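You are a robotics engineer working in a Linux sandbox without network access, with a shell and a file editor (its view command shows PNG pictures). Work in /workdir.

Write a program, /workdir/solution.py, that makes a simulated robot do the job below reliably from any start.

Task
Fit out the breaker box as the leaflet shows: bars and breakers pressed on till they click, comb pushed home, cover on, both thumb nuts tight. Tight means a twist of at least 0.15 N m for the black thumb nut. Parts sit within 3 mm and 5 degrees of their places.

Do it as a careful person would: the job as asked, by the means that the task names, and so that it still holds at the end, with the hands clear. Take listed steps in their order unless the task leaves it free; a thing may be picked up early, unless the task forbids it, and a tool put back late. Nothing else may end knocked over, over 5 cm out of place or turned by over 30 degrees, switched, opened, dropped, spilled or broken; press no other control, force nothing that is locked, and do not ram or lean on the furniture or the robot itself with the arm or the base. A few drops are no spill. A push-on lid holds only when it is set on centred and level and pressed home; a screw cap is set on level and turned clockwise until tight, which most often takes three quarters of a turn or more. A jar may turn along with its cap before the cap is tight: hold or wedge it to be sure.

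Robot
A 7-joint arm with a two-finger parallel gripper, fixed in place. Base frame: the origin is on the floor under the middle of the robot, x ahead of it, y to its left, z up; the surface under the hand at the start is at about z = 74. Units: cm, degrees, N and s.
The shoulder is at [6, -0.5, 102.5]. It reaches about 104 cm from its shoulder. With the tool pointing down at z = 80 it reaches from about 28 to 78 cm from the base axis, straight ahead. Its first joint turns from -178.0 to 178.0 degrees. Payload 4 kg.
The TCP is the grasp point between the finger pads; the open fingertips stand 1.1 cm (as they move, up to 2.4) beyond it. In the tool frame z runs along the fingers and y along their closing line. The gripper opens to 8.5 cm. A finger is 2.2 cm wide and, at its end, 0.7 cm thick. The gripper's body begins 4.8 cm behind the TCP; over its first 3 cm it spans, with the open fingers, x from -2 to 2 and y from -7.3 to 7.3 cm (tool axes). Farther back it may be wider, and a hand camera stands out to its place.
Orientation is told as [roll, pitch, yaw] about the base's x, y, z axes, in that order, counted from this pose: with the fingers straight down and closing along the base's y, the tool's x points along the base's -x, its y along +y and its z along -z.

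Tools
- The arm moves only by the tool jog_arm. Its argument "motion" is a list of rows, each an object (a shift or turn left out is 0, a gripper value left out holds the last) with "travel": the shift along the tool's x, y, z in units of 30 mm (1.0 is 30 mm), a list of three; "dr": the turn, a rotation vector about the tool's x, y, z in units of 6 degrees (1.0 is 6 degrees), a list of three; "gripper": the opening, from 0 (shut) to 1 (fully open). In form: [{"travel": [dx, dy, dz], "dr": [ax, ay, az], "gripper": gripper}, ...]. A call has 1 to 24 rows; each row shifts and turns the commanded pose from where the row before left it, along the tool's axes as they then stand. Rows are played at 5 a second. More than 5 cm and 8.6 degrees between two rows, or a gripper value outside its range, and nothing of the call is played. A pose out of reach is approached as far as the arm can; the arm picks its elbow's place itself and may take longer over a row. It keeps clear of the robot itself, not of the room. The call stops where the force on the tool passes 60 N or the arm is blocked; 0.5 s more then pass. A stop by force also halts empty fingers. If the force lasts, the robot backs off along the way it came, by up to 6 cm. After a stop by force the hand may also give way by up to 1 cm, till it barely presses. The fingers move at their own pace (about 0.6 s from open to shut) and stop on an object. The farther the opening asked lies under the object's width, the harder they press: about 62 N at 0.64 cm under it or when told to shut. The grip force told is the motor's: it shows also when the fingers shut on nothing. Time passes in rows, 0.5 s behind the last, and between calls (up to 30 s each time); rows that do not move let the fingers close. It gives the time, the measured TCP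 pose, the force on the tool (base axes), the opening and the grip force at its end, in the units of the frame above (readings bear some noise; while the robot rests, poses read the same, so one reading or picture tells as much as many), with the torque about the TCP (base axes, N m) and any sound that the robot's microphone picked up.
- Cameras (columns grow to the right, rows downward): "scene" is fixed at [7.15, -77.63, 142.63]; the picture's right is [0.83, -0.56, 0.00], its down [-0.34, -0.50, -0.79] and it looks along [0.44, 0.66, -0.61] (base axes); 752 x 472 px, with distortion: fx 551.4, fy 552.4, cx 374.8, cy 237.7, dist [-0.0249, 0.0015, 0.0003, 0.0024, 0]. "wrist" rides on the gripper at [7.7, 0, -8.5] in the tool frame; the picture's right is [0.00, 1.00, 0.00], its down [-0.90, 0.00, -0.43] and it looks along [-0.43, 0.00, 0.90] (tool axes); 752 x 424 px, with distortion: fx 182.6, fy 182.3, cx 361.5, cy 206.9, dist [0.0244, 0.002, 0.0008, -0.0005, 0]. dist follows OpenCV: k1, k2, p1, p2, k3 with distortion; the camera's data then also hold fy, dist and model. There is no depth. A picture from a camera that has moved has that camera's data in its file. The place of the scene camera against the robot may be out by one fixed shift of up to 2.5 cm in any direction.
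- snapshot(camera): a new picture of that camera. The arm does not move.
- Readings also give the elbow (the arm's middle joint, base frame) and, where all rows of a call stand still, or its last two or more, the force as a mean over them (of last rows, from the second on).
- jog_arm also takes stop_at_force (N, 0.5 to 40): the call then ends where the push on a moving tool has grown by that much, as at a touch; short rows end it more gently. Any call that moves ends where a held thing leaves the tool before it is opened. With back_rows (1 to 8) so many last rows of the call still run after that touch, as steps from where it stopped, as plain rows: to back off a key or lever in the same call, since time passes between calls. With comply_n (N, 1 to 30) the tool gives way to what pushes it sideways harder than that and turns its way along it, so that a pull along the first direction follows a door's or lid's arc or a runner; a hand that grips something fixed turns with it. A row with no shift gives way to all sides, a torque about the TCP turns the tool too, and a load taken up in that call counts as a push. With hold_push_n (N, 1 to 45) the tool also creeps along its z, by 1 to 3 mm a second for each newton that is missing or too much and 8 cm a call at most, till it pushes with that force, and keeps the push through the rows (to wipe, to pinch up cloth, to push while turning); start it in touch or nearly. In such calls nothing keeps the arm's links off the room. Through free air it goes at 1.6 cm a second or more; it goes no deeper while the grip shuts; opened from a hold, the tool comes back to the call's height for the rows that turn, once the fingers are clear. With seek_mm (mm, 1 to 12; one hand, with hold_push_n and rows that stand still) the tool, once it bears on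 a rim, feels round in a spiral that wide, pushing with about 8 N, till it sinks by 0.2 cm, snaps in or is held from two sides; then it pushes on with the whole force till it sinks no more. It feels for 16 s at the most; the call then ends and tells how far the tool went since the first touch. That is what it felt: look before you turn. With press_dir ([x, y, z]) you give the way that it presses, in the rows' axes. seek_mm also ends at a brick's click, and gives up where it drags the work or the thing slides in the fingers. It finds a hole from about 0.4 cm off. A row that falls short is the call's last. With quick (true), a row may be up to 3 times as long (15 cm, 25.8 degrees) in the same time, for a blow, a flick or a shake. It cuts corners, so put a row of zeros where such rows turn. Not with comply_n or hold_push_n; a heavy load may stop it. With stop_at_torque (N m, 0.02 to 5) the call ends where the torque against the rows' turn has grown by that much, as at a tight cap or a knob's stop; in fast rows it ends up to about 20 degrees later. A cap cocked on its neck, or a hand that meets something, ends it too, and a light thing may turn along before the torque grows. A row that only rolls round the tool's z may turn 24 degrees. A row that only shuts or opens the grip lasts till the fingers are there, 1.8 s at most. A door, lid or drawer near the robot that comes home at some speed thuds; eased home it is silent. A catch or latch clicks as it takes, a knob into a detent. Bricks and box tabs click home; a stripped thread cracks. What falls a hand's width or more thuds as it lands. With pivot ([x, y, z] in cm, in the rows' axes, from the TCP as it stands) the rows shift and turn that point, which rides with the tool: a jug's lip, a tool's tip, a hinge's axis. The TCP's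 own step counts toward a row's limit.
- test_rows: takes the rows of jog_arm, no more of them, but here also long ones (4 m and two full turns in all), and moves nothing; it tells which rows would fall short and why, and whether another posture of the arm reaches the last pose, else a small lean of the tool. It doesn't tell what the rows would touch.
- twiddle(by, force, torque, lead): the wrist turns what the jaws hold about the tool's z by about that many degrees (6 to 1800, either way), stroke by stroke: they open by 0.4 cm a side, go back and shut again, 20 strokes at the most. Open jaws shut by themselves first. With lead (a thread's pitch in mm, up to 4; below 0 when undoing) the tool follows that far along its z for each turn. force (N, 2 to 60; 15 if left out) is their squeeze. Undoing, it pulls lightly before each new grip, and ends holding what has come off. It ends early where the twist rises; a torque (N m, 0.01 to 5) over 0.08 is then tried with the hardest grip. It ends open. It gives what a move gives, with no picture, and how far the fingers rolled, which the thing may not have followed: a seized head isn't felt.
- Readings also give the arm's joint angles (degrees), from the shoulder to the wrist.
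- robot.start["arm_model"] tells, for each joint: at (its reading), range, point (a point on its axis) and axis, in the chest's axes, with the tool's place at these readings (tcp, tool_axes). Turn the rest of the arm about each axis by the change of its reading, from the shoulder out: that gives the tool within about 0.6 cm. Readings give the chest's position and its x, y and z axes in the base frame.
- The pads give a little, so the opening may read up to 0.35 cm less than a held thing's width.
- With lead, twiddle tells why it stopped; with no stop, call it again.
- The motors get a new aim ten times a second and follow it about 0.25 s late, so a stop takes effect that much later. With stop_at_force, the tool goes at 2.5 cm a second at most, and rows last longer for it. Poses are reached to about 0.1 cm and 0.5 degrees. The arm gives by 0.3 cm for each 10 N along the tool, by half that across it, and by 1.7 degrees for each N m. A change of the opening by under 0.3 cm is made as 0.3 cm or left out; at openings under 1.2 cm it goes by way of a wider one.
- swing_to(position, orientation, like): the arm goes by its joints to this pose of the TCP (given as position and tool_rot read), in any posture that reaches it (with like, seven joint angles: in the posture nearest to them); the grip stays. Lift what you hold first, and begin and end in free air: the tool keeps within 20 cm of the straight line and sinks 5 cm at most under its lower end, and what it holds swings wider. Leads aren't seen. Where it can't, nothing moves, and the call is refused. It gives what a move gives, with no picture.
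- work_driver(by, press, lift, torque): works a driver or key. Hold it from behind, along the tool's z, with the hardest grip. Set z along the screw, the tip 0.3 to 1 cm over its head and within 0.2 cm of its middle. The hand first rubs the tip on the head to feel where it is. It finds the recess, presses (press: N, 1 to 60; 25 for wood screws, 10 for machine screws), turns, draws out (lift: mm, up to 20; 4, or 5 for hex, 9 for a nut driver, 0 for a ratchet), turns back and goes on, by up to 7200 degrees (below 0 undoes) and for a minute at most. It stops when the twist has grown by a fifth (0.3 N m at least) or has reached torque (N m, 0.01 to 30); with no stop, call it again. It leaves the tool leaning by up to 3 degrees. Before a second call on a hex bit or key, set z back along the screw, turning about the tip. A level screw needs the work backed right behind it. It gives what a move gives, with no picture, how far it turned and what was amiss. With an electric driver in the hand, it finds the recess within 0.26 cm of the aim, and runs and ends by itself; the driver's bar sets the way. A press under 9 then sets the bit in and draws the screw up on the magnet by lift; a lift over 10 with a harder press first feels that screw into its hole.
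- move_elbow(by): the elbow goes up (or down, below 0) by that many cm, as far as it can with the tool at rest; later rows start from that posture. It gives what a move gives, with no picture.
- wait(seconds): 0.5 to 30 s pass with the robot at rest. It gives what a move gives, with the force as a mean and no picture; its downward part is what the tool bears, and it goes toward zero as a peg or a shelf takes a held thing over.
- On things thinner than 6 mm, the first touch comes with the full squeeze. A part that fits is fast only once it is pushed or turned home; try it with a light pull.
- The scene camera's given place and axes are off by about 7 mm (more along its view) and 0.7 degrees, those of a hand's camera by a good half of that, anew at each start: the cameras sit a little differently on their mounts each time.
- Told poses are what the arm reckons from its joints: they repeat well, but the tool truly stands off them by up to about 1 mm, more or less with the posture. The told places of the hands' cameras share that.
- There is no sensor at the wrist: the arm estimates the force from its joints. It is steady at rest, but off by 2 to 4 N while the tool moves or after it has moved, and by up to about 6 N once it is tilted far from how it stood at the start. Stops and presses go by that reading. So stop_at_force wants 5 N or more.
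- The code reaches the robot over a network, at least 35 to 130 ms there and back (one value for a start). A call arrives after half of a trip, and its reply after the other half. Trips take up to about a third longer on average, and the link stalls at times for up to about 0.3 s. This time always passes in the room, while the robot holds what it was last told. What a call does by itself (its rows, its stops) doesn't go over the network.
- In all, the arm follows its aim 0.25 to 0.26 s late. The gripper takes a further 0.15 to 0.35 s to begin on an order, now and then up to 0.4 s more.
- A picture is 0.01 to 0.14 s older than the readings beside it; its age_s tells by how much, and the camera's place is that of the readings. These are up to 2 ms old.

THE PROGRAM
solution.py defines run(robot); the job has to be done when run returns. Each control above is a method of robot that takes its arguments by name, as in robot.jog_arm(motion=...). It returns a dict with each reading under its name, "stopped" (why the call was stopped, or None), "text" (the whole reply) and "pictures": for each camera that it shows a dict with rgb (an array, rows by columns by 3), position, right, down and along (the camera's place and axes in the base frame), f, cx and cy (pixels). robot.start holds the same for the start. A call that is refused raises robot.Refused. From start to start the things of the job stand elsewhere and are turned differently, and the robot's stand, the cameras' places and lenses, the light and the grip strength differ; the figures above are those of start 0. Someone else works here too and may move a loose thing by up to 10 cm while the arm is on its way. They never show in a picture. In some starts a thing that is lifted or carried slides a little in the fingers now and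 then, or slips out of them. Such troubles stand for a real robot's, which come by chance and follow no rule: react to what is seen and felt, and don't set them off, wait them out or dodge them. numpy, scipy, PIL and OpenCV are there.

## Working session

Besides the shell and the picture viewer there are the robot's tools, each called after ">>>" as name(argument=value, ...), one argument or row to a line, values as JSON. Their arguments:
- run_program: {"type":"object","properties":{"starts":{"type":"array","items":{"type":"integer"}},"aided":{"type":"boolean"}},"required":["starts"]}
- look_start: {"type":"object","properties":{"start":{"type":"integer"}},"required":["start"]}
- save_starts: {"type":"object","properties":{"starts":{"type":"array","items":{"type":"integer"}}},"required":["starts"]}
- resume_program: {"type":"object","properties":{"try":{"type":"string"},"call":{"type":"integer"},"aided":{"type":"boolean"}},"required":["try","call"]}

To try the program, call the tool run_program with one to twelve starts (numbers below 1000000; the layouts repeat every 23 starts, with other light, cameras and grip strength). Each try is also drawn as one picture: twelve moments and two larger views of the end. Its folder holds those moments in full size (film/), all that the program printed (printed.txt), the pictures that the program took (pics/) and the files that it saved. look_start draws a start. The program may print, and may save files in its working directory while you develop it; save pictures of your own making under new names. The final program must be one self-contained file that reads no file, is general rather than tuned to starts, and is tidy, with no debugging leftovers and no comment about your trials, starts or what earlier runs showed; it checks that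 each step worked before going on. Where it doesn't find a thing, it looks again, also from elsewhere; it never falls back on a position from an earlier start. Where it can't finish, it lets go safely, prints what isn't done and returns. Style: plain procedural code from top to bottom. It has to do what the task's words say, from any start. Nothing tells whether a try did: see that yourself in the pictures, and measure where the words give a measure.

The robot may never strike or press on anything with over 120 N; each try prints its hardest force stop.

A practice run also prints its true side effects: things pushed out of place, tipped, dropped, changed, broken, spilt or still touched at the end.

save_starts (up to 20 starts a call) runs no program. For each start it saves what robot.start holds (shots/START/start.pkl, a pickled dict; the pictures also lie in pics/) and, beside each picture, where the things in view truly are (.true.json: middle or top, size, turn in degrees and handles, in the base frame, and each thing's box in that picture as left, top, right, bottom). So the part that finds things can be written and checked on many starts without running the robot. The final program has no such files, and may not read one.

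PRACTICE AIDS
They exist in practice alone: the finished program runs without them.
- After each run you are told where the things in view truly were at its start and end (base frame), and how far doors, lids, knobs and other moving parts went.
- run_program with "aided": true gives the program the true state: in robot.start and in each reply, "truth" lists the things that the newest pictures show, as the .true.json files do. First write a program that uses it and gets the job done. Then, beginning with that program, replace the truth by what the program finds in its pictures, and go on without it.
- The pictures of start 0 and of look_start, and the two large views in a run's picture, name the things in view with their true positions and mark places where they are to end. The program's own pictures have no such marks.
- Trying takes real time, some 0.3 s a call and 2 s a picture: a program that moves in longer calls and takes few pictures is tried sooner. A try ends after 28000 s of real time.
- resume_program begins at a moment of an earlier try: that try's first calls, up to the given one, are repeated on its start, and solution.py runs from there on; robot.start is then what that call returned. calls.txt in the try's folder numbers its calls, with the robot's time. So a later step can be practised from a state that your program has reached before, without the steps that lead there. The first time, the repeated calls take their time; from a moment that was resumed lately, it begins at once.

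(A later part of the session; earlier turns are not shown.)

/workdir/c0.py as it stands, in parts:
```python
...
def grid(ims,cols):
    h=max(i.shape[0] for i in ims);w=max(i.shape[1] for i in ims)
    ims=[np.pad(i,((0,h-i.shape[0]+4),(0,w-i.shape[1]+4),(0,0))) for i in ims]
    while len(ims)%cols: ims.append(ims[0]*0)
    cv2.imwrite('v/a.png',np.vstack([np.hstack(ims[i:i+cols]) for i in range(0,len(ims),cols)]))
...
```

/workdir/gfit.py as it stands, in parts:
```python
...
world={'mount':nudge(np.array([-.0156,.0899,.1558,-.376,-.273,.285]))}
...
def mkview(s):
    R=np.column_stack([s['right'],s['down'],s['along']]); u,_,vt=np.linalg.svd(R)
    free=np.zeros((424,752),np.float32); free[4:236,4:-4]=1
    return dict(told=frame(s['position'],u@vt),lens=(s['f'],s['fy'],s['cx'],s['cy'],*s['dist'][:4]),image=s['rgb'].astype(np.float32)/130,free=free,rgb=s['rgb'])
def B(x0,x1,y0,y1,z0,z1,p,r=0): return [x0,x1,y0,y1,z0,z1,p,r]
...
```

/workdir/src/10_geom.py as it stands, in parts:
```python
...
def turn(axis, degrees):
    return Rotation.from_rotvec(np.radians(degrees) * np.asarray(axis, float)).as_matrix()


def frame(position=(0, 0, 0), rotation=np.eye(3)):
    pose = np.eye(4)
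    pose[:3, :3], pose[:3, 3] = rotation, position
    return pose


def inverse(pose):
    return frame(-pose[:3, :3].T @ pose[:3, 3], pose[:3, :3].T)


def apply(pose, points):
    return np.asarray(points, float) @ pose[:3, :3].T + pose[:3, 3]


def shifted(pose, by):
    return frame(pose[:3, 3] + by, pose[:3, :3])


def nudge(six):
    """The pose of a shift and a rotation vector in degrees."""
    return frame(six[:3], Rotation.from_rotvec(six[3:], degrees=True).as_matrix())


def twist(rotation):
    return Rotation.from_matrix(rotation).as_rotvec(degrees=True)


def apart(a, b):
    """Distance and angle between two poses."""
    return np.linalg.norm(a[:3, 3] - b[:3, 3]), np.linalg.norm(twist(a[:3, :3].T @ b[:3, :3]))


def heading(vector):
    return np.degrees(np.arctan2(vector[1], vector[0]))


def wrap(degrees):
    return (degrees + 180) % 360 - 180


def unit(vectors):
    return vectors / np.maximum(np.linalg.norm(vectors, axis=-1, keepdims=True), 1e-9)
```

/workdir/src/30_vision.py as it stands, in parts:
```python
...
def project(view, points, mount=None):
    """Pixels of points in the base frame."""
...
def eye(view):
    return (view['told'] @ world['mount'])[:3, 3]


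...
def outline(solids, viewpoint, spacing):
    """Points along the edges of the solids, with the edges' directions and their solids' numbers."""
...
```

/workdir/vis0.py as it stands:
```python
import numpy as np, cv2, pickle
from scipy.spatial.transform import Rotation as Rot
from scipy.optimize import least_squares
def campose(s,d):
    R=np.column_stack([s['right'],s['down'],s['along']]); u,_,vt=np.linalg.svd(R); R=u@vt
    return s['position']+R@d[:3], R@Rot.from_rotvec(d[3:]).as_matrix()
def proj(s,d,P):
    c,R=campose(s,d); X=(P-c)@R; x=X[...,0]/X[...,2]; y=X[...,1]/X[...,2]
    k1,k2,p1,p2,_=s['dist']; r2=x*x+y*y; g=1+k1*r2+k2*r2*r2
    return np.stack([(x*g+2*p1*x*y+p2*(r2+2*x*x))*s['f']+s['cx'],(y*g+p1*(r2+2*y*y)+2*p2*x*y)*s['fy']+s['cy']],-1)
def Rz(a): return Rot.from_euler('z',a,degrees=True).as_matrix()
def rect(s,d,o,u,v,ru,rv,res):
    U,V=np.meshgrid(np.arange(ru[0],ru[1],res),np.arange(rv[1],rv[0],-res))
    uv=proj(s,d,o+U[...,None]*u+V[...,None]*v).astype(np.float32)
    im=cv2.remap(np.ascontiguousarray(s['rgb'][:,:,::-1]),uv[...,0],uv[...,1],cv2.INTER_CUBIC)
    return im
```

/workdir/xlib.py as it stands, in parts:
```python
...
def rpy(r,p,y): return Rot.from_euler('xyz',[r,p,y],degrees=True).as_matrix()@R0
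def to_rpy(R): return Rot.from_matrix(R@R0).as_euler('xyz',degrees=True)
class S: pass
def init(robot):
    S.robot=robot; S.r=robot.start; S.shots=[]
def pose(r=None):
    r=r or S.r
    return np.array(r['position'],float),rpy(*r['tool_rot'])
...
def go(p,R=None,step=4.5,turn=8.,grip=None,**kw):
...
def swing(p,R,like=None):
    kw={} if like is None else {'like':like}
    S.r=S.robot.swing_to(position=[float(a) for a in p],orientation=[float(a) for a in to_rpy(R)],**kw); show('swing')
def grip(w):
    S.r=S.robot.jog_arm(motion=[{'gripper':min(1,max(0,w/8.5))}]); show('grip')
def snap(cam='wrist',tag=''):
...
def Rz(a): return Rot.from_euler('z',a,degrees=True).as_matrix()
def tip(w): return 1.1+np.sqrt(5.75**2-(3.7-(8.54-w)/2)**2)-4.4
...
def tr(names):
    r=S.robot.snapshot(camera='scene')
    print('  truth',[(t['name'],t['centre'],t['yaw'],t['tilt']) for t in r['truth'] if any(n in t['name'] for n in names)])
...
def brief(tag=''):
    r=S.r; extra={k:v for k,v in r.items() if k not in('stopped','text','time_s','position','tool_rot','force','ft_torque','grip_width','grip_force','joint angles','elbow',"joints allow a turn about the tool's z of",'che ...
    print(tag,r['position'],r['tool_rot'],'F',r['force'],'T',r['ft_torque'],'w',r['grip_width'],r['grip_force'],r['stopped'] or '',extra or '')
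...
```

>>> resume_program(
  try="015_start0",
  call=404,
  aided=true,
)

```text
start 0: the program ran to its end; ended at 537 s after 88 calls; force stops 0; side effects: none; picture: runs/018_start0/film.png
truly, at the start (base frame, cm): breaker box base middle [57.6, -17.8, 77.8], turned -94.0 degrees; orange comb busbar middle [49.7, 29.7, 74.8], turned -12.0 degrees; breaker box cover middle [58.5, -45.0, 76.7], turned -90.0 degrees; red main switch middle [62.0, 2.4, 77.5], turned -86.0 degrees; earth leakage unit middle [61.7, 9.8, 77.5], turned -82.0 degrees; white breaker middle [49.8, 12.1, 77.5], turned -96.0 degrees; grey breaker middle [54.5, -3.2, 77.5], turned -84.0 degrees; grey breaker middle [51.7, 22.1, 77.5], turned -92.0 degrees; black breaker middle [50.9, 5.8, 77.5], turned -90.0 degrees; blue neutral bar middle [62.5, 33.3, 74.7], turned 179.0 degrees; green earth bar middle [60.8, 22.9, 74.7], turned -112.0 degrees; black thumb nut middle [45.4, -26.1, 74.7], turned 73.0 degrees; black thumb nut middle [47.2, -33.2, 74.7], turned 113.0 degrees; leaflet middle [77.6, 31.0, 87.3], turned 90.0 degrees
truly, at the end (base frame, cm): breaker box base middle [59.0, -17.9, 77.8], turned -93.0 degrees; breaker box cover middle [58.9, -17.8, 78.5], turned -93.0 degrees; red main switch middle [59.3, -12.3, 78.3], turned -93.0 degrees; earth leakage unit middle [59.1, -16.0, 78.3], turned -93.0 degrees; white breaker middle [58.9, -18.7, 78.3], turned -93.0 degrees; grey breaker middle [58.8, -20.5, 78.3], turned -93.0 degrees; grey breaker middle [58.7, -22.3, 78.3], turned -93.0 degrees; black breaker middle [58.6, -24.3, 78.3], turned -93.0 degrees; blue neutral bar middle [62.5, 33.3, 74.7], turned 179.0 degrees; green earth bar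 middle [60.8, 22.9, 74.7], turned -112.0 degrees; black thumb nut middle [45.4, -26.1, 74.7], turned 73.0 degrees; black thumb nut middle [47.2, -33.2, 74.7], turned 113.0 degrees; leaflet middle [77.4, -14.0, 87.3], turned -90.0 degrees; leaflet middle [77.6, -59.0, 87.3], turned 90.0 degrees
(0, 0) 5.96 [-1. -4. 12.] 
(0, -0.5) 5.76 [-0.  1.  6.] 
(0, 1) 5.74 [-1. -5.  9.] 
(0, -0.5) 5.74 [-0.  3.  6.] 
(0.5, 0) 5.78 [-5.  0.  8.] 
(-1, 0) 5.78 [4. 1. 6.] 
(0.5, -0.5) 5.79 [-2.  2.  6.] 
  truth [('breaker box cover', [58.9, -17.7, 78.5], -93.0, 0)]

w 0 -90: 0.85 0.66; 1.15 3.91; 1.35 4.05; 1.55 4.09; 1.8 4.27; 2.1 4.44; 2.5 4.56; 
w 4.5 -90: 0.85 0.7; 1.15 3.92; 1.35 3.93; 1.55 4.01; 1.8 4.11; 2.1 4.27; 2.5 4.52; 
w 4.5 180: 1.2 5.5; 1.4 5.61; 1.7 5.6; 2.1 5.63;
```

```bash
cd /workdir
cat > body.py <<'E'
def F(p,R): T=np.eye(4); T[:3,:3]=R; T[:3,3]=p; return T
def Rx(a): return Rot.from_euler('x',a,degrees=True).as_matrix()
def G(c,a,y,w):
    a=np.array(a,float); a/=np.linalg.norm(a); y=np.array(y,float)
    return F(np.array(c)-a*(tip(w)-.06),np.column_stack([np.cross(y,a),y,a]))
def goT(T,up=0,back=0,**k): return go(T[:3,3]+[0,0,up]-back*T[:3,2],T[:3,:3],**k)
def press(T,tag):
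    goT(T,up=.8); goT(T,up=-.6,step=.15,stop_at_force=5); print(tag,'touch',(pose()[0]-T[:3,3]).round(2),S.r.get('heard',''))
    R=T[:3,:3]
    for k in range(12):
        if 'heard' in S.r or S.r['force'][2]>48: break
        S.r=S.robot.jog_arm(motion=[{'travel':(R.T@[0,0,-.25/3]).tolist()}]); print('  ',(pose()[0]-T[:3,3]).round(2),S.r['force'],S.r.get('heard',''))
def run(robot):
    init(robot); globals()['show']=lambda t='':0
    swing([50,20,105],rpy(0,0,180))
    Bs=F([57.56,-17.79,74],Rz(-93.9))
    P=F([62.40,33.25,74],Rz(179.3))@F([0,1.1,.7],Rx(90))
    g=G([0,.25,1.0],[0,-1,-1],[1,0,0],5.6)
    if (P@g)[2,0]<0: g=G([0,.25,1.0],[0,-1,-1],[-1,0,0],5.6)
    goT(P@g,back=6,up=8,grip=7.2/8.5); goT(P@g,back=4); snap(tag='pre'); goT(P@g); brief('at'); grip(0); brief('gripped'); snap(tag='g'); goT(P@g,up=12); snap(tag='g'); tr(['blue'])
    Q=F([58,38,74],Rz(90)); goT(Q@g,up=10); brief('turned'); tr(['blue']); goT(Q@g,up=.8); goT(Q@g,up=-.6,step=.15,stop_at_force=5); print('touch',(pose()[0]-(Q@g)[:3,3]).round(2)); snap(tag='set')
    grip(7); p,R=pose(); go(p-5*R[:,2]); go(p+[0,0,12]); tr(['blue'])
    g=G([0,0,.5],[0,0,-1],[0,-1,0],1.4); goT(Q@g,up=10,grip=3/8.5); snap(tag='pre'); goT(Q@g); grip(0); brief('gripped'); goT(Q@g,up=14); snap(tag='g')
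    T=Bs@F([-4.5,6.3,1.2],Rz(180))@g; goT(T,up=14); goT(T,up=3); snap(tag='over'); press(T,'blue'); snap(tag='in'); tr(['blue']); grip(2.6); goT(T,up=14); tr(['blue','base'])
    P=F([60.72,22.88,74],Rz(-112.5))@F([0,1.1,.7],Rx(90)); g=G([0,.0,.7],[0,-1,0],[1,0,0],5.6)
    g=G([0,-.45,.7],[0,-1,0],[-1,0,0],5.6); print('yaw',to_rpy((P@g)[:3,:3]))
    goT(P@g,up=14,grip=7.2/8.5); goT(P@g); grip(0); goT(P@g,up=14)
    P=F([58,38,74],Rz(-90))@F([0,1.1,.7],Rx(90)); goT(P@g,up=14); goT(P@g,up=.05); grip(7.2); goT(P@g,up=12)
    g=G([0,.22,1.15],[0,-1,-1],[1,0,0],5.6)
    if (P@g)[2,0]<0: g=G([0,.22,1.15],[0,-1,-1],[-1,0,0],5.6)
    goT(P@g,back=6,up=8); goT(P@g,back=4); goT(P@g); grip(0); brief('gripped'); goT(P@g,up=14); tr(['green'])
    T=Bs@F([3.5,6.3,1.2],Rz(180))@g; goT(T,up=14); brief('over'); goT(T,up=3); snap(tag='over'); press(T,'green'); snap(tag='in'); tr(['green']); grip(7); goT(T,up=14); tr(['green','base'])
E
cat xlib.py body.py > solution.py
```

```text
(no output)
```

>>> run_program(
  starts=[0],
  aided=true,
)

```text
start 0: the program ran to its end; ended at 129 s after 91 calls; force stops 0; side effects: none; picture: runs/019_start0/film.png
truly, at the start (base frame, cm): breaker box base middle [57.6, -17.8, 77.8], turned -94.0 degrees; orange comb busbar middle [49.7, 29.7, 74.8], turned -12.0 degrees; breaker box cover middle [58.5, -45.0, 76.7], turned -90.0 degrees; red main switch middle [62.0, 2.4, 77.5], turned -86.0 degrees; earth leakage unit middle [61.7, 9.8, 77.5], turned -82.0 degrees; white breaker middle [49.8, 12.1, 77.5], turned -96.0 degrees; grey breaker middle [54.5, -3.2, 77.5], turned -84.0 degrees; grey breaker middle [51.7, 22.1, 77.5], turned -92.0 degrees; black breaker middle [50.9, 5.8, 77.5], turned -90.0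 degrees; blue neutral bar middle [62.5, 33.3, 74.7], turned 179.0 degrees; green earth bar middle [60.8, 22.9, 74.7], turned -112.0 degrees; black thumb nut middle [45.4, -26.1, 74.7], turned 73.0 degrees; black thumb nut middle [47.2, -33.2, 74.7], turned 113.0 degrees; leaflet middle [77.6, 31.0, 87.3], turned 90.0 degrees
truly, at the end (base frame, cm): breaker box base middle [57.6, -17.8, 77.8], turned -94.0 degrees; orange comb busbar middle [49.7, 29.7, 74.8], turned -12.0 degrees; breaker box cover middle [58.5, -45.0, 76.7], turned -90.0 degrees; red main switch middle [62.0, 2.4, 77.5], turned -86.0 degrees; earth leakage unit middle [63.5, 8.7, 77.5], turned -79.0 degrees; white breaker middle [49.8, 12.1, 77.5], turned -96.0 degrees; grey breaker middle [54.5, -3.2, 77.5], turned -84.0 degrees; grey breaker middle [51.7, 22.1, 77.5], turned -92.0 degrees; black breaker middle [50.9, 5.8, 77.5], turned -90.0 degrees; blue neutral bar middle [62.5, 33.3, 74.7], turned 179.0 degrees; green earth bar middle [60.8, 22.9, 74.7], turned -112.0 degrees; black thumb nut middle [45.4, -26.1, 74.7], turned 73.0 degrees; black thumb nut middle [47.2, -33.2, 74.7], turned 113.0 degrees; leaflet middle [77.4, -14.0, 87.3], turned -90.0 degrees; leaflet middle [77.6, -59.0, 87.3], turned 90.0 degrees; black top ring middle [101.0, -29.0, 74.8], turned 90.0 degrees
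at [59.43, 33.95, 92.26] [8.5, 35.0, 115.5] F [-0.8, 2.0, 0.5] T [-0.13, -0.03, 0.07] w 7.21 0.1  {'out of reach, approached as far as the arm can': 'row 1 (row 1: joint 6 at its end (1 is at the shoulder); short by 3.8 cm and 6.0 degrees)'}
gripped [59.43, 33.95, 92.24] [8.5, 35.0, 115.5] F [-0.6, 2.0, 0.7] T [-0.11, -0.02, 0.06] w 0.0 45.7  
  truth [('blue neutral bar', [62.5, 33.3, 74.7], 179.0, 90)]
turned [56.31, 38.1, 86.4] [0.5, -44.8, -0.6] F [-0.4, -0.1, 0.5] T [-0.06, 0.03, 0.28] w 0.0 45.0  
  truth [('blue neutral bar', [62.5, 33.3, 74.7], 179.0, 90)]
touch [ 0.   -0.03 -0.  ]
  truth [('blue neutral bar', [62.5, 33.3, 74.7], 179.0, 90)]
gripped [56.39, 38.16, 88.19] [1.0, -44.1, -3.0] F [-0.4, 2.6, 0.4] T [-0.3, -0.09, 0.02] w 0.0 45.2  
blue touch [-1.62 24.65  4.89] 
   [-1.54 24.67  4.85] [-3.2, 0.8, 5.2] 
   [-1.43 24.65  4.85] [-4.5, 1.4, 8.6] 
   [-1.38 24.62  4.86] [-5.5, 1.5, 13.9] 
   [-0.96 24.63  4.84] [-1.5, 1.8, 14.4] 
   [-0.97 24.62  4.83] [-4.0, 2.1, 18.5] 
   [-0.96 24.62  4.83] [-6.4, 2.4, 22.3] 
   [-0.94 24.61  4.82] [-10.3, 2.3, 26.3] 
   [-0.42 24.55  4.81] [-3.8, 0.1, 30.2] 
   [-0.42 24.55  4.8 ] [-6.2, 0.8, 34.1] 
   [-0.42 24.54  4.8 ] [-10.1, 0.6, 38.1] 
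   [-0.41 24.54  4.79] [-13.0, 1.5, 41.9] 
   [-0.41 24.53  4.78] [-16.7, 1.2, 46.0] 
  truth [('blue neutral bar', [62.5, 33.3, 74.7], 179.0, 90)]
  truth [('breaker box base', [57.6, -17.8, 77.8], -94.0, 0), ('blue neutral bar', [62.5, 33.3, 74.7], 179.0, 90)]
yaw [ 0.00000000e+00  1.27222187e-14 -2.25000000e+01]
gripped [62.03, 19.6, 82.29] [8.8, -15.3, -29.5] F [0.9, 1.0, 1.0] T [-0.19, 0.16, 0.12] w 0.0 49.4  
  truth [('green earth bar', [60.8, 22.9, 74.7], -112.0, 90)]
over [62.2, -21.52, 91.77] [-0.1, -45.0, -3.5] F [-1.1, -0.3, 1.4] T [0.04, 0.04, 0.22] w 0.0 50.0  
green touch [-0.01  0.06 -0.13] 
   [ 0.    0.06 -0.14] [-2.3, 0.9, 7.3] 
   [ 0.    0.06 -0.14] [-3.1, 1.2, 10.2] 
   [-0.01  0.06 -0.14] [-4.8, 2.0, 14.8] 
   [-0.02  0.05 -0.14] [-6.0, 2.3, 18.0] 
   [-0.03  0.05 -0.15] [-7.8, 3.1, 22.2] 
   [-0.03  0.06 -0.15] [-8.9, 3.8, 25.6] 
   [-0.04  0.06 -0.15] [-10.6, 4.4, 30.2] 
   [-0.05  0.06 -0.16] [-11.4, 4.8, 33.6] 
   [-0.06  0.06 -0.16] [-13.2, 5.3, 38.0] 
   [-0.06  0.06 -0.16] [-14.4, 6.1, 41.6] 
   [-0.06  0.05 -0.17] [-16.6, 5.5, 46.3] 
   [-0.06  0.05 -0.17] [-19.5, 7.2, 50.0] 
  truth []
  truth [('breaker box base', [57.6, -17.8, 77.8], -94.0, 0), ('green earth bar', [60.8, 22.9, 74.7], -112.0, 90)]
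```

```bash
cd /workdir
cat > t.py <<'E'
from gfit import *
from c0 import grid
import xlib
def hand(w):
    t=xlib.tip(w)-.06; s=[]
    for k in(-1,1):
        for x,a,b,z0,z1 in((1.1,w/2,w/2+.7,t-.65,t),(1.1,w/2,w/2+1.1,t-3.9,t-.65),(1.4,w/2,w/2+3.05,t-5.6,t-3.9)):
            s.append(B(-x,x,*sorted((k*a,k*b)),z0,z1,1))
    return np.array(s+[B(-2,2,-7.3,7.3,-9.3,-4.8,1),B(-3.8,3.8,-4.3,4.3,-15,-7.4,1),B(-4.7,4.7,-4.7,4.7,-31,-15,1),B(3.8,9.4,-1.6,1.6,-11,-7,1)])
ims=[]
for s in(1,4,11,13,6,18,12,9):
    d=pickle.load(open(f'shots/{s}/start.pkl','rb')); world['mount']=np.eye(4); v=mkview(d['pictures']['scene'])
    T=frame(d['position'],xlib.rpy(*d['tool_rot'])); l,_,_=outline(hand(8.5),np.zeros(3),.5); uv=project(v,apply(T,l))
    c=project(v,apply(T,[0,0,-11])).astype(int); r=115; sc=1.7
    im=np.pad(v['rgb'],((300,300),(300,300),(0,0)))[c[1]-r+300:c[1]+r+300,c[0]-r+300:c[0]+r+300,::-1]
    im=cv2.LUT(cv2.resize(np.ascontiguousarray(im),None,fx=sc,fy=sc,interpolation=cv2.INTER_CUBIC),(255*(np.arange(256)/255)**0.5).astype(np.uint8))
    for p in uv: cv2.circle(im,tuple(((p-c+r)*sc).astype(int)),0,(255,0,255),-1)
    ims.append(im)
grid(ims,4)
print(d['arm_model'])
E
python t.py
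```

```text
{'at': [46.39, 15.46, -1.76, 88.3, 0.44, 76.14, 131.82], 'range': [[-175.0, 175.0], [-126.0, 126.0], [-175.0, 175.0], [2.0, 145.0], [-175.0, 175.0], [-117.0, 117.0], [-175.0, 175.0]], 'point': [[6.0, 0.0, -12.84], [6.39, -0.37, 0.0], [10.72, 3.25, 20.28], [14.11, 7.74, 40.56], [27.13, 23.26, 35.61], [33.98, 30.94, 33.09], [33.98, 30.98, 16.34]], 'axis': [[0.0, 0.0, 1.0], [-0.7241, 0.6897, 0.0], [-0.1839, -0.1931, -0.9638], [-0.7441, 0.668, 0.0082], [-0.6474, -0.7241, 0.2378], [-0.7454, 0.6666, 0.0007], [-0.0007, -0.0018, 1.0]], 'slides': [False, False, False, False, False, False, False], 'tcp': [33.99, 31.01, 2.14], 'tool_axes': [[-1.0, -0.0002, -0.0007], [-0.0002, 1.0, 0.0018], [0.0007, 0.0018, -1.0]]}
```

View /workdir/v/a.png

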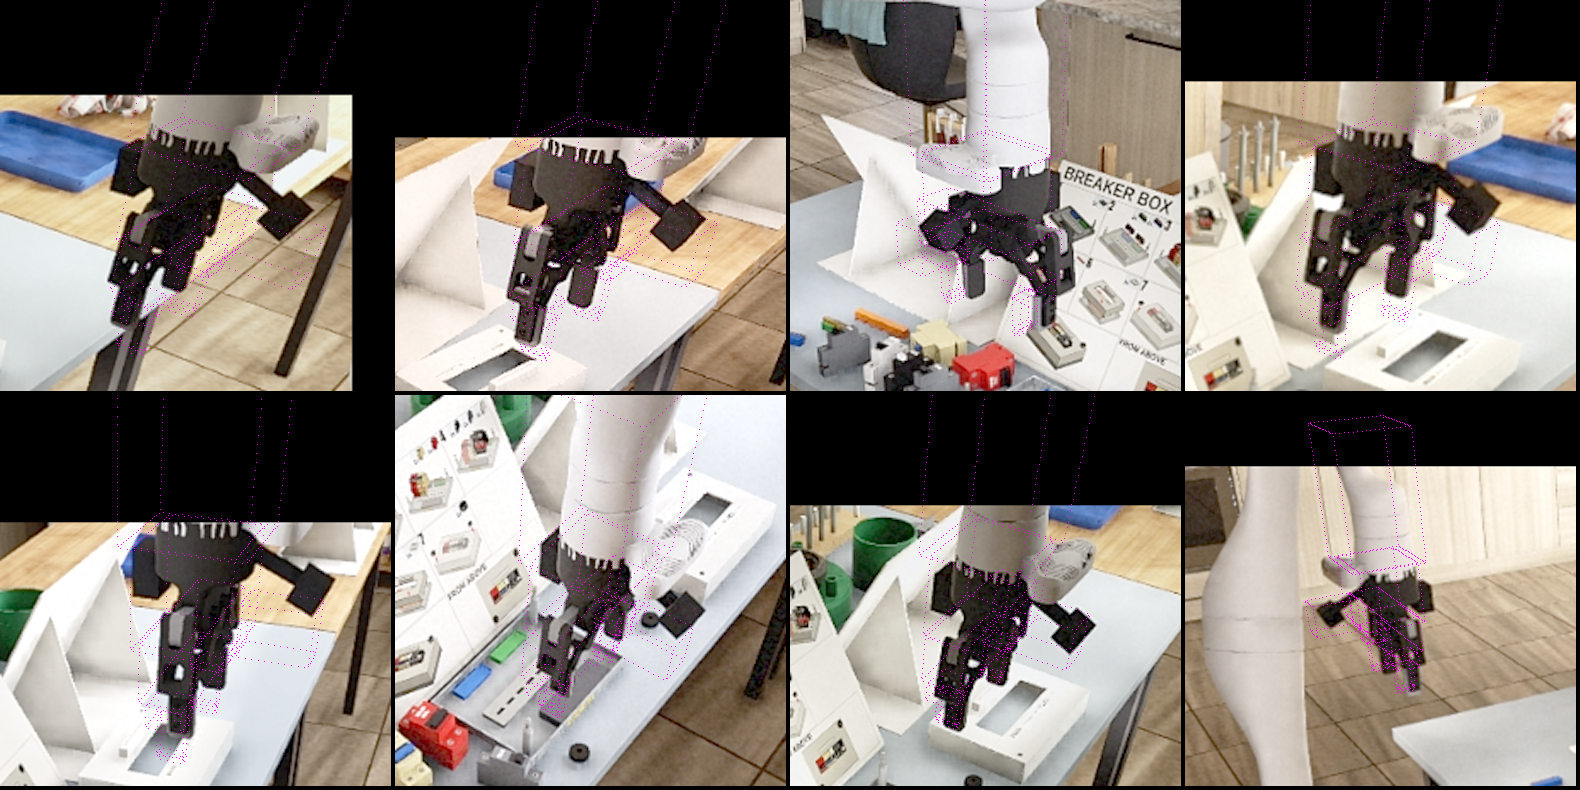

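```bash
cd /workdir; df -h . | tail -1; du -sh runs; cat runs/004_start0/pics/002_wrist.json; echo; cat g1.py | head -30; cat g2.py | head -40; cat c0.py | tail -12
```

```text
/dev/vda        252G  1.8G   80G   3% /
279M	runs
{"position": [42.2, 9.94, 115.55], "right": [-0.0029, 1.0, 0.0023], "down": [0.9012, 0.0016, 0.4334], "along": [0.4334, 0.0033, -0.9012], "f": 182.6, "cx": 361.5, "cy": 206.9, "fy": 182.3, "dist": [0.0244, 0.002, 0.0008, -0.0005, 0], "model": "radial", "age_s": 0.024}
from gfit import *
from c0 import grid
def base(p):
    g=type('o',(),p)
    s=[B(-g.W,g.W,-g.D,g.D,0,g.fl,SHELL),B(-g.W,g.W,-g.D,-g.D+g.t,0,g.h,SHELL),B(-g.W,g.W,g.D-g.t,g.D,0,g.h,SHELL),B(-g.W,-g.W+g.t,-g.D,g.D,0,g.h,SHELL),B(g.W-g.t,g.W,-g.D,g.D,0,g.h,SHELL)]
    s+=[B(-g.rl,g.rl,g.ry-g.rw,g.ry+g.rw,g.rb,g.rz,STEEL)]+[B(g.sx+k*g.sp-g.sl,g.sx+k*g.sp+g.sl,g.ry-g.sw,g.ry+g.sw,g.rz,g.rz+.02,BLACK) for k in range(-3,4)]
    s+=[B(g.f0,g.f1,-g.D+g.t,g.fy,0,g.fz,GREY)]
    for c,pa in((g.bx,BLUE),(g.gx,GREEN)):
        s+=[B(c-g.so,c+g.so,g.sy-g.sd,g.sy+g.sd,g.fl,g.sz,pa),B(c-g.so,c-g.si,g.sy-g.sd,g.sy+g.sd,g.fl,g.lz,pa),B(c+g.si,c+g.so,g.sy-g.sd,g.sy+g.sd,g.fl,g.lz,pa)]
    for k in(-1,1): s+=[C(k*g.px,k*g.py,g.pr,0,g.pz,WHITE),C(k*g.px,k*g.py,g.tr,g.pz,g.tz,STEEL)]
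    return s
par=dict(W=11,D=8,fl=.3,t=.25,h=1.9,rl=8.2,ry=0,rw=1.75,rb=.9,rz=1.46,sx=0,sp=2.2,sl=.68,sw=.2,f0=-4.1,f1=7.8,fy=-4.1,fz=1.9,bx=-4.5,gx=3.6,so=3.1,si=2.85,sy=6.15,sd=1,sz=1.5,lz=1.9,px=9.65,py=6.4,pr=.75,pz=5.7,tr=.38,tz=7.6)
vs=[V[i] for i in(0,1,2,3,5,6,7,8,20,21,28,29)]
so,po=gfit(vs,base,par,[57.506,-17.755,74,-94.2],False)
grid([draw(V[i],so,po,2.3) for i in(8,21,29,5)],2)
from gfit import *
from c0 import grid
src=open('g1.py').read(); exec(src[src.index('def base'):src.index('par=dict')])
fix=dict(W=11,D=8,sp=2.2,sx=0,ry=0,rz=1.55,fl=.8,rb=.8)
par=dict(t=.3,h=2,rl=8.2,rw=1.75,sl=.7,sw=.23,f0=-3.96,f1=7.6,fy=-4.13,fz=2.2,bx=-4.5,gx=3.5,so=3.1,si=2.85,sy=6.3,sd=1.05,sz=1.3,lz=1.6,px=9.7,py=6.4,pr=.6,pz=5.5,tr=.33,tz=7.55)
vs=[V[i] for i in(0,1,2,3,5,6,7,8,20,21,28,29)]
so,po=gfit(vs,lambda p:base({**p,**fix}),par,[57.5,-17.77,73.97,-93.9],False,iters=(2,1.5,1.5,1.5))
ims=[]
def brk(pa,lv):
  def f(p):
    g=type('o',(),p); w=g.w
    return [B(-w,w,-4,-g.n,0,g.nz,pa),B(-w,w,g.n,4,0,g.nz,pa),B(-w,w,-g.sy,4,g.nz,g.sh,pa),B(-w,w,-4,0,g.nz,g.s0,pa),B(-w,w,-4,0,g.s1,g.sh,pa),B(-w,w,g.n0,g.n1,g.sh,g.top,pa),
     B(-g.pw,g.pw,g.p0,g.p1,g.top,g.top+.03,BLACK),B(-g.lw,g.lw,g.l0,g.l1,g.top,g.lz,lv)]
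  return f
par=dict(w=1.78,n=1.8,nz=.6,sy=3.15,sh=4.5,s0=1.6,s1=2.1,n0=-2.25,n1=2.25,top=6.4,pw=1.55,p0=-1.75,p1=.05,lw=1.5,l0=-1.6,l1=-.8,lz=7.1)
so,po=gfit([V[i] for i in(9,10,11,12,13,19,26,27)],brk(CREAM,BLUE),par,[61.62,9.83,74,-82]); ims+=[draw(V[19],so,po,2.5)]
so,po=gfit([V[i] for i in(7,8,9,10,11,20,27,28)],brk(RED,BLACK),par,[61.92,2.43,74,-86]); ims+=[draw(V[9],so,po,2.5)]
par.update(w=.88,pw=.65,lw=.55)
so,po=gfit([V[i] for i in(11,12,13,15,18,25,26)],brk(GREY,BLACK),par,[51.62,22.13,74,-92]); ims+=[draw(V[12],so,po,2.5)]
so,po=gfit([V[i] for i in(9,10,11,12,26,27,28)],brk(WHITE,BLACK),par,[49.72,12.13,74,-96]); ims+=[draw(V[11],so,po,2.5)]
def bar(p):
    g=type('o',(),p)
    return [B(-g.l,g.l,-.7,.7,0,g.h,BLUE),B(-g.bl,g.bl,-g.bw,g.bw,g.h,g.bh,BRASS)]
so,po=gfit([V[i] for i in(13,14,15,16,17,18,25)],bar,dict(l=2.8,h=1.4,bl=2.6,bw=.4,bh=2.2),[62.42,33.35,74,179],pre=frame([0,1.1,.7],turn(X,90))); ims+=[draw(V[16],so,po,3)]
def comb(p):
    g=type('o',(),p)
    return [B(-g.l,g.l,-g.w,g.w,0,g.h,ORANGE)]+[B((k-2.5)*g.p-g.tw,(k-2.5)*g.p+g.tw,g.w,g.ty,g.t0,g.t1,ORANGE) for k in range(6)]
so,po=gfit([V[i] for i in(12,13,14,15,18,25,26)],comb,dict(l=5.5,w=.65,h=1.6,p=1.8,tw=.25,ty=1.45,t0=.5,t1=.7),[49.54,29.35,74,-12]); ims+=[draw(V[18],so,po,2)]
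def cover(p):
    g=type('o',(),p)
    return [B(-11,11,-8,-g.wy,0,g.h,WHITE),B(-11,11,g.wy,8,0,g.h,WHITE),B(-11,-g.wx,-8,8,0,g.h,WHITE),B(g.wx,11,-8,8,0,g.h,WHITE),B(-g.hx,g.hx,g.h0,g.h1,g.h,g.hz,WHITE)]+[C(k*g.px,k*g.py,g.r,g.h,g.h+.02,BLACK) for k in(-1,1)]
so,po=gfit([V[i] for i in(22,23,24,8,7,5,6)],cover,dict(wy=2.35,wx=7.35,h=4,hx=4.5,h0=3.3,h1=4.5,hz=5.5,px=9.7,py=6.4,r=.38),[58.42,-44.95,74,-90]); ims+=[draw(V[23],so,po,2)]
so,po=gfit([V[i] for i in(24,29,8,7,22,21)],lambda p:[C(0,0,p['r'],0,p['h'],BLACK)],dict(r=1.2,h=1.4),[47.12,-33.15,74,0]); ims+=[draw(V[24],so,po,4)]
grid(ims,4)
    ims=[np.pad(i,((0,h-i.shape[0]+4),(0,w-i.shape[1]+4),(0,0))) for i in ims]
    while len(ims)%cols: ims.append(ims[0]*0)
    cv2.imwrite('v/a.png',np.vstack([np.hstack(ims[i:i+cols]) for i in range(0,len(ims),cols)]))
if __name__=='__main__':
    ims=[]
    R=Rz(-84);o=np.array([54.5,-3.2,74]); ims.append(g(20,o+.88*R[:,0],R[:,1],Z,(-5,5),(-.5,8)))
    ims.append(g(20,o+[0,0,6.2],R[:,1],-R[:,0],(-5,5),(-4,4)))
    ims.append(g(28,o-4*R[:,1],R[:,0],Z,(-5,5),(-.5,8)))
    R=Rz(-92);o=np.array([51.7,22.1,74]); ims.append(g(18,o-.88*R[:,0],R[:,1],Z,(-5,5),(-.5,8)))
    R=Rz(-82);o=np.array([61.7,9.8,74]); ims.append(g(19,o-1.78*R[:,0],R[:,1],Z,(-5,5),(-.5,8)))
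    ims.append(g(10,o+[0,0,6.2],R[:,1],-R[:,0],(-5,5),(-4,4)))
    grid(ims,3)
```

```bash
cd /workdir; cat > src/20_models.py <<'E'

# ---------------------------------------------------------------- models
# A solid is a row x0, x1, y0, y1, z0, z1, paint, round. A part's x points right as seen from
# its front, its y to the back; its origin is the middle of its underside.

TABLE_Z = 74.0
TABLE, BLACK, GREY, WHITE, RED, CREAM, BLUE, GREEN, ORANGE, BRASS, STEEL, SHELL = range(12)
PAINTS = np.array([[1, 1, 1], [.12, .1, .1], [.55, .48, .5], [1.5, 1.4, 1.35], [1.4, .1, .1], [1.5, 1.25, .7],
                   [.15, .45, 1.2], [.25, .85, .15], [1.5, .6, .05], [1, .6, .1], [1.1, 1, .85], [1, .95, .9]])


def block(x0, x1, y0, y1, z0, z1, paint=BLACK):
    return [min(x0, x1), max(x0, x1), min(y0, y1), max(y0, y1), z0, z1, paint, 0]


def post(x, y, radius, z0, z1, paint=BLACK):
    return [x - radius, x + radius, y - radius, y + radius, z0, z1, paint, 1]


def fingertip(width):
    """How far the fingertips stand beyond the TCP at an opening."""
    return np.sqrt(5.75 ** 2 - (width / 2 - 0.57) ** 2) - 3.36


def hand_solids(width):
    half, tip = width / 2, fingertip(width)
    solids = []
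    for s in (-1, 1):
        solids += [block(-1.1, 1.1, s * half, s * (half + 0.7), tip - 0.65, tip),
                   block(-1.1, 1.1, s * half, s * (half + 1.1), tip - 3.9, tip - 0.65),
                   block(-1.4, 1.4, s * half, s * (half + 2.1), tip - 4.5, tip - 3.9),
                   block(-1.4, 1.4, s * (half + 0.2), s * (half + 3.05), tip - 5.6, tip - 4.5),
                   block(-2, 2, s * (half + 0.2), s * (half + 3.05), -6.5, tip - 5.4)]
    reach = max(half + 3.05, 6.2)
    return np.array(solids + [block(-2, 2, -reach, reach, -9.3, -6), post(0, 0, 4.3, -34, -7.6),
                              block(3.8, 10.2, -1.5, 1.5, -13, -7.9), block(0, 7.8, -4.8, 4.8, -18.5, -14),
                              block(-6.3, -3.8, -2, 2, -13.5, -8.5)])
E
cat > src/40_arm.py <<'E'

# ---------------------------------------------------------------- the arm

def take_readings(reply):
    world['tcp'] = frame(reply['position'], Rotation.from_euler('xyz', reply['tool_rot'], degrees=True).as_matrix() @ DOWN)
    world['force'] = np.array(reply['force'], float)
    world['width'] = reply['grip_width']
    world['joints'] = np.array(reply['joint angles'], float)
    world['sounds'] += str(reply.get('heard', ''))


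def rows_through(start, poses, step, angle):
    rows = []
    for pose in poses:
        distance, degrees = apart(start, pose)
        count = int(max(1, np.ceil(distance / step), np.ceil(degrees / angle)))
        shift, rotation = (pose[:3, 3] - start[:3, 3]) / count, start[:3, :3]
        spin = twist(rotation.T @ pose[:3, :3]) / count
        for _ in range(count):
            rows.append({'travel': (rotation.T @ shift / 3).tolist(), 'dr': (spin / 6).tolist()})
            rotation = rotation @ Rotation.from_rotvec(spin, degrees=True).as_matrix()
        start = pose
    return rows


def move(poses, step=4.0, width=None, **options):
    """Moves the tool through the poses; returns why it ended early, or nothing."""
    rows = rows_through(world['aim'], poses, step, 8.4)
    if width is not None:
        rows[0]['gripper'] = float(np.clip(width / 8.5, 0, 1))
    for first in range(0, len(rows), 24):
        reply = world['robot'].jog_arm(motion=rows[first:first + 24], **options)
        take_readings(reply)
        reason = reply['stopped'] or next((key for key in reply if 'out of reach' in key), '')
        if reason:
            world['aim'] = world['tcp']
            return reason
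    world['aim'] = poses[-1]
    if np.linalg.norm(world['force']) < 5:
        error = inverse(world['aim']) @ world['tcp']
        world['aim'] = world['aim'] @ nudge(0.3 * np.r_[error[:3, 3], twist(error[:3, :3])])
    return ''


def tool_pose(position, roll=0.0, lean=(0, 0, 0)):
    """The tool, pointing down but for its lean; at roll 0 its camera is on the side away from the robot."""
    flat = turn(Z, heading(position) + 180 + roll) @ DOWN
    return frame(position, Rotation.from_rotvec(lean, degrees=True).as_matrix() @ flat)


def roll_and_lean(pose):
    lean = unit(np.cross(-Z, pose[:3, 2])) * np.degrees(np.arccos(np.clip(-pose[2, 2], -1, 1)))
    flat = Rotation.from_rotvec(-lean, degrees=True).as_matrix() @ pose[:3, :3] @ DOWN
    return wrap(heading(flat[:, 0]) - heading(pose[:3, 3]) - 180), lean


def spare_reach(poses):
    """How far, in cm, poses stay inside the arm's stretch, fold and wrist bend."""
    upper, fore, hand = world['links']
    axis = poses[..., :3, 2]
    wrist = poses[..., :3, 3] - hand * axis
    line = wrist - world['shoulder'] * Z - world['offset'] * unit(wrist * [1, 1, 0])
    distance = np.linalg.norm(line, axis=-1)
    along = unit(line)
    cosine = np.clip((distance ** 2 + fore ** 2 - upper ** 2) / (2 * distance * fore), -1, 1)[..., None]
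    forearm = along * cosine - unit(Z - along * along[..., 2:]) * np.sqrt(1 - cosine ** 2)
    bend = np.degrees(np.arccos(np.clip((forearm * axis).sum(-1), -1, 1)))
    return np.minimum(np.minimum(upper + fore - distance, distance - 25), (114 - bend) / 3)
E
cat > dev_survey.py <<'E'
import pickle
DOWN = np.diag([-1., 1., -1.])
world={'sounds':'','mount':np.eye(4)}
LOG=[]
def safe(p):
    for i in range(60):
        if spare_reach(p)>1.5: break
        p=shifted(p,-.5*unit(p[:3,3]*[1,1,0]))
    return p
def goto(t):
    t=safe(t); r0,l0=roll_and_lean(world['aim']); r0+=360*round((world['joints'][4]+world['joints'][6]-r0)/360); r1,l1=roll_and_lean(t)
    n=int(max(2,abs(r1-r0)/8,apart(world['aim'],t)[0]/4))+1; p0=world['aim'][:3,3]
    r=move([safe(tool_pose(p0+(t[:3,3]-p0)*s,r0+(r1-r0)*s,l0+(l1-l0)*s)) for s in np.linspace(0,1,n+1)[1:]],step=4.9)
    if r: print('stop',r)
def cam_at(c,yaw,lean=(0,0,0)):
    R=Rotation.from_rotvec(lean,degrees=True).as_matrix()@turn(Z,yaw)@DOWN
    return frame(np.array(c,float)-R@[7.7,0,-8.5],R)
def snap(tag):
    r=world['robot'].snapshot(camera='wrist'); d=dict(r['pictures']['wrist']); d.update(tag=tag,tcp=world['tcp'],width=world['width'],truth=r['truth'],q=world['joints']); LOG.append(d)
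def run(robot):
    import time; t0=time.time()
    world['robot']=robot; take_readings(robot.start); world['aim']=world['tcp']
    m=robot.start['arm_model']; P=np.array(m['point']); n=np.linalg.norm
    world['links']=(n(P[3]-P[1]),n(P[5]-P[3]),n(np.array(m['tcp'])-P[5])); world['shoulder']=robot.start['chest position'][2]+P[1,2]; world['offset']=P[0,0]
    p=world['aim'][:3,3].copy(); p[2]=108; p[0]=min(p[0],45); move([frame(p,world['aim'][:3,:3])])
    for y in(-25,0,25)[::1 if p[1]<0 else -1]:
        goto(cam_at([53,y,118],180,(0,-15,0))); snap('over')
    b=[t for d in LOG for t in d['truth'] if 'base' in t['name']][0]['centre']; bx,by=b[0],b[1]
    goto(cam_at([bx-8,by,110],180))
    for yaw,hs in((90,(32,20)),(180,(20,32)),(270,(32,20))):
        for h in hs: goto(cam_at([bx-(3 if h>25 else 0),by,74+h],yaw)); snap('cal')
    goto(cam_at([bx-5,by,102],180))
    for dy in(-42,-22,18,32,46,58):
        goto(cam_at([bx-5,by+dy,101],180)); snap('part')
    print('real',time.time()-t0, world['links'],world['shoulder'],world['offset'])
    pickle.dump(LOG,open('views.pkl','wb'))
    a=robot.test_rows(motion=[{'travel':[-5,0,0]}]); b=robot.test_rows(motion=[{'travel':[-2,0,0]},{'travel':[15,0,0]}]); print(a,b)
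E
cat src/10_geom.py src/20_models.py src/40_arm.py dev_survey.py > solution.py
```

```text
(no output)
```

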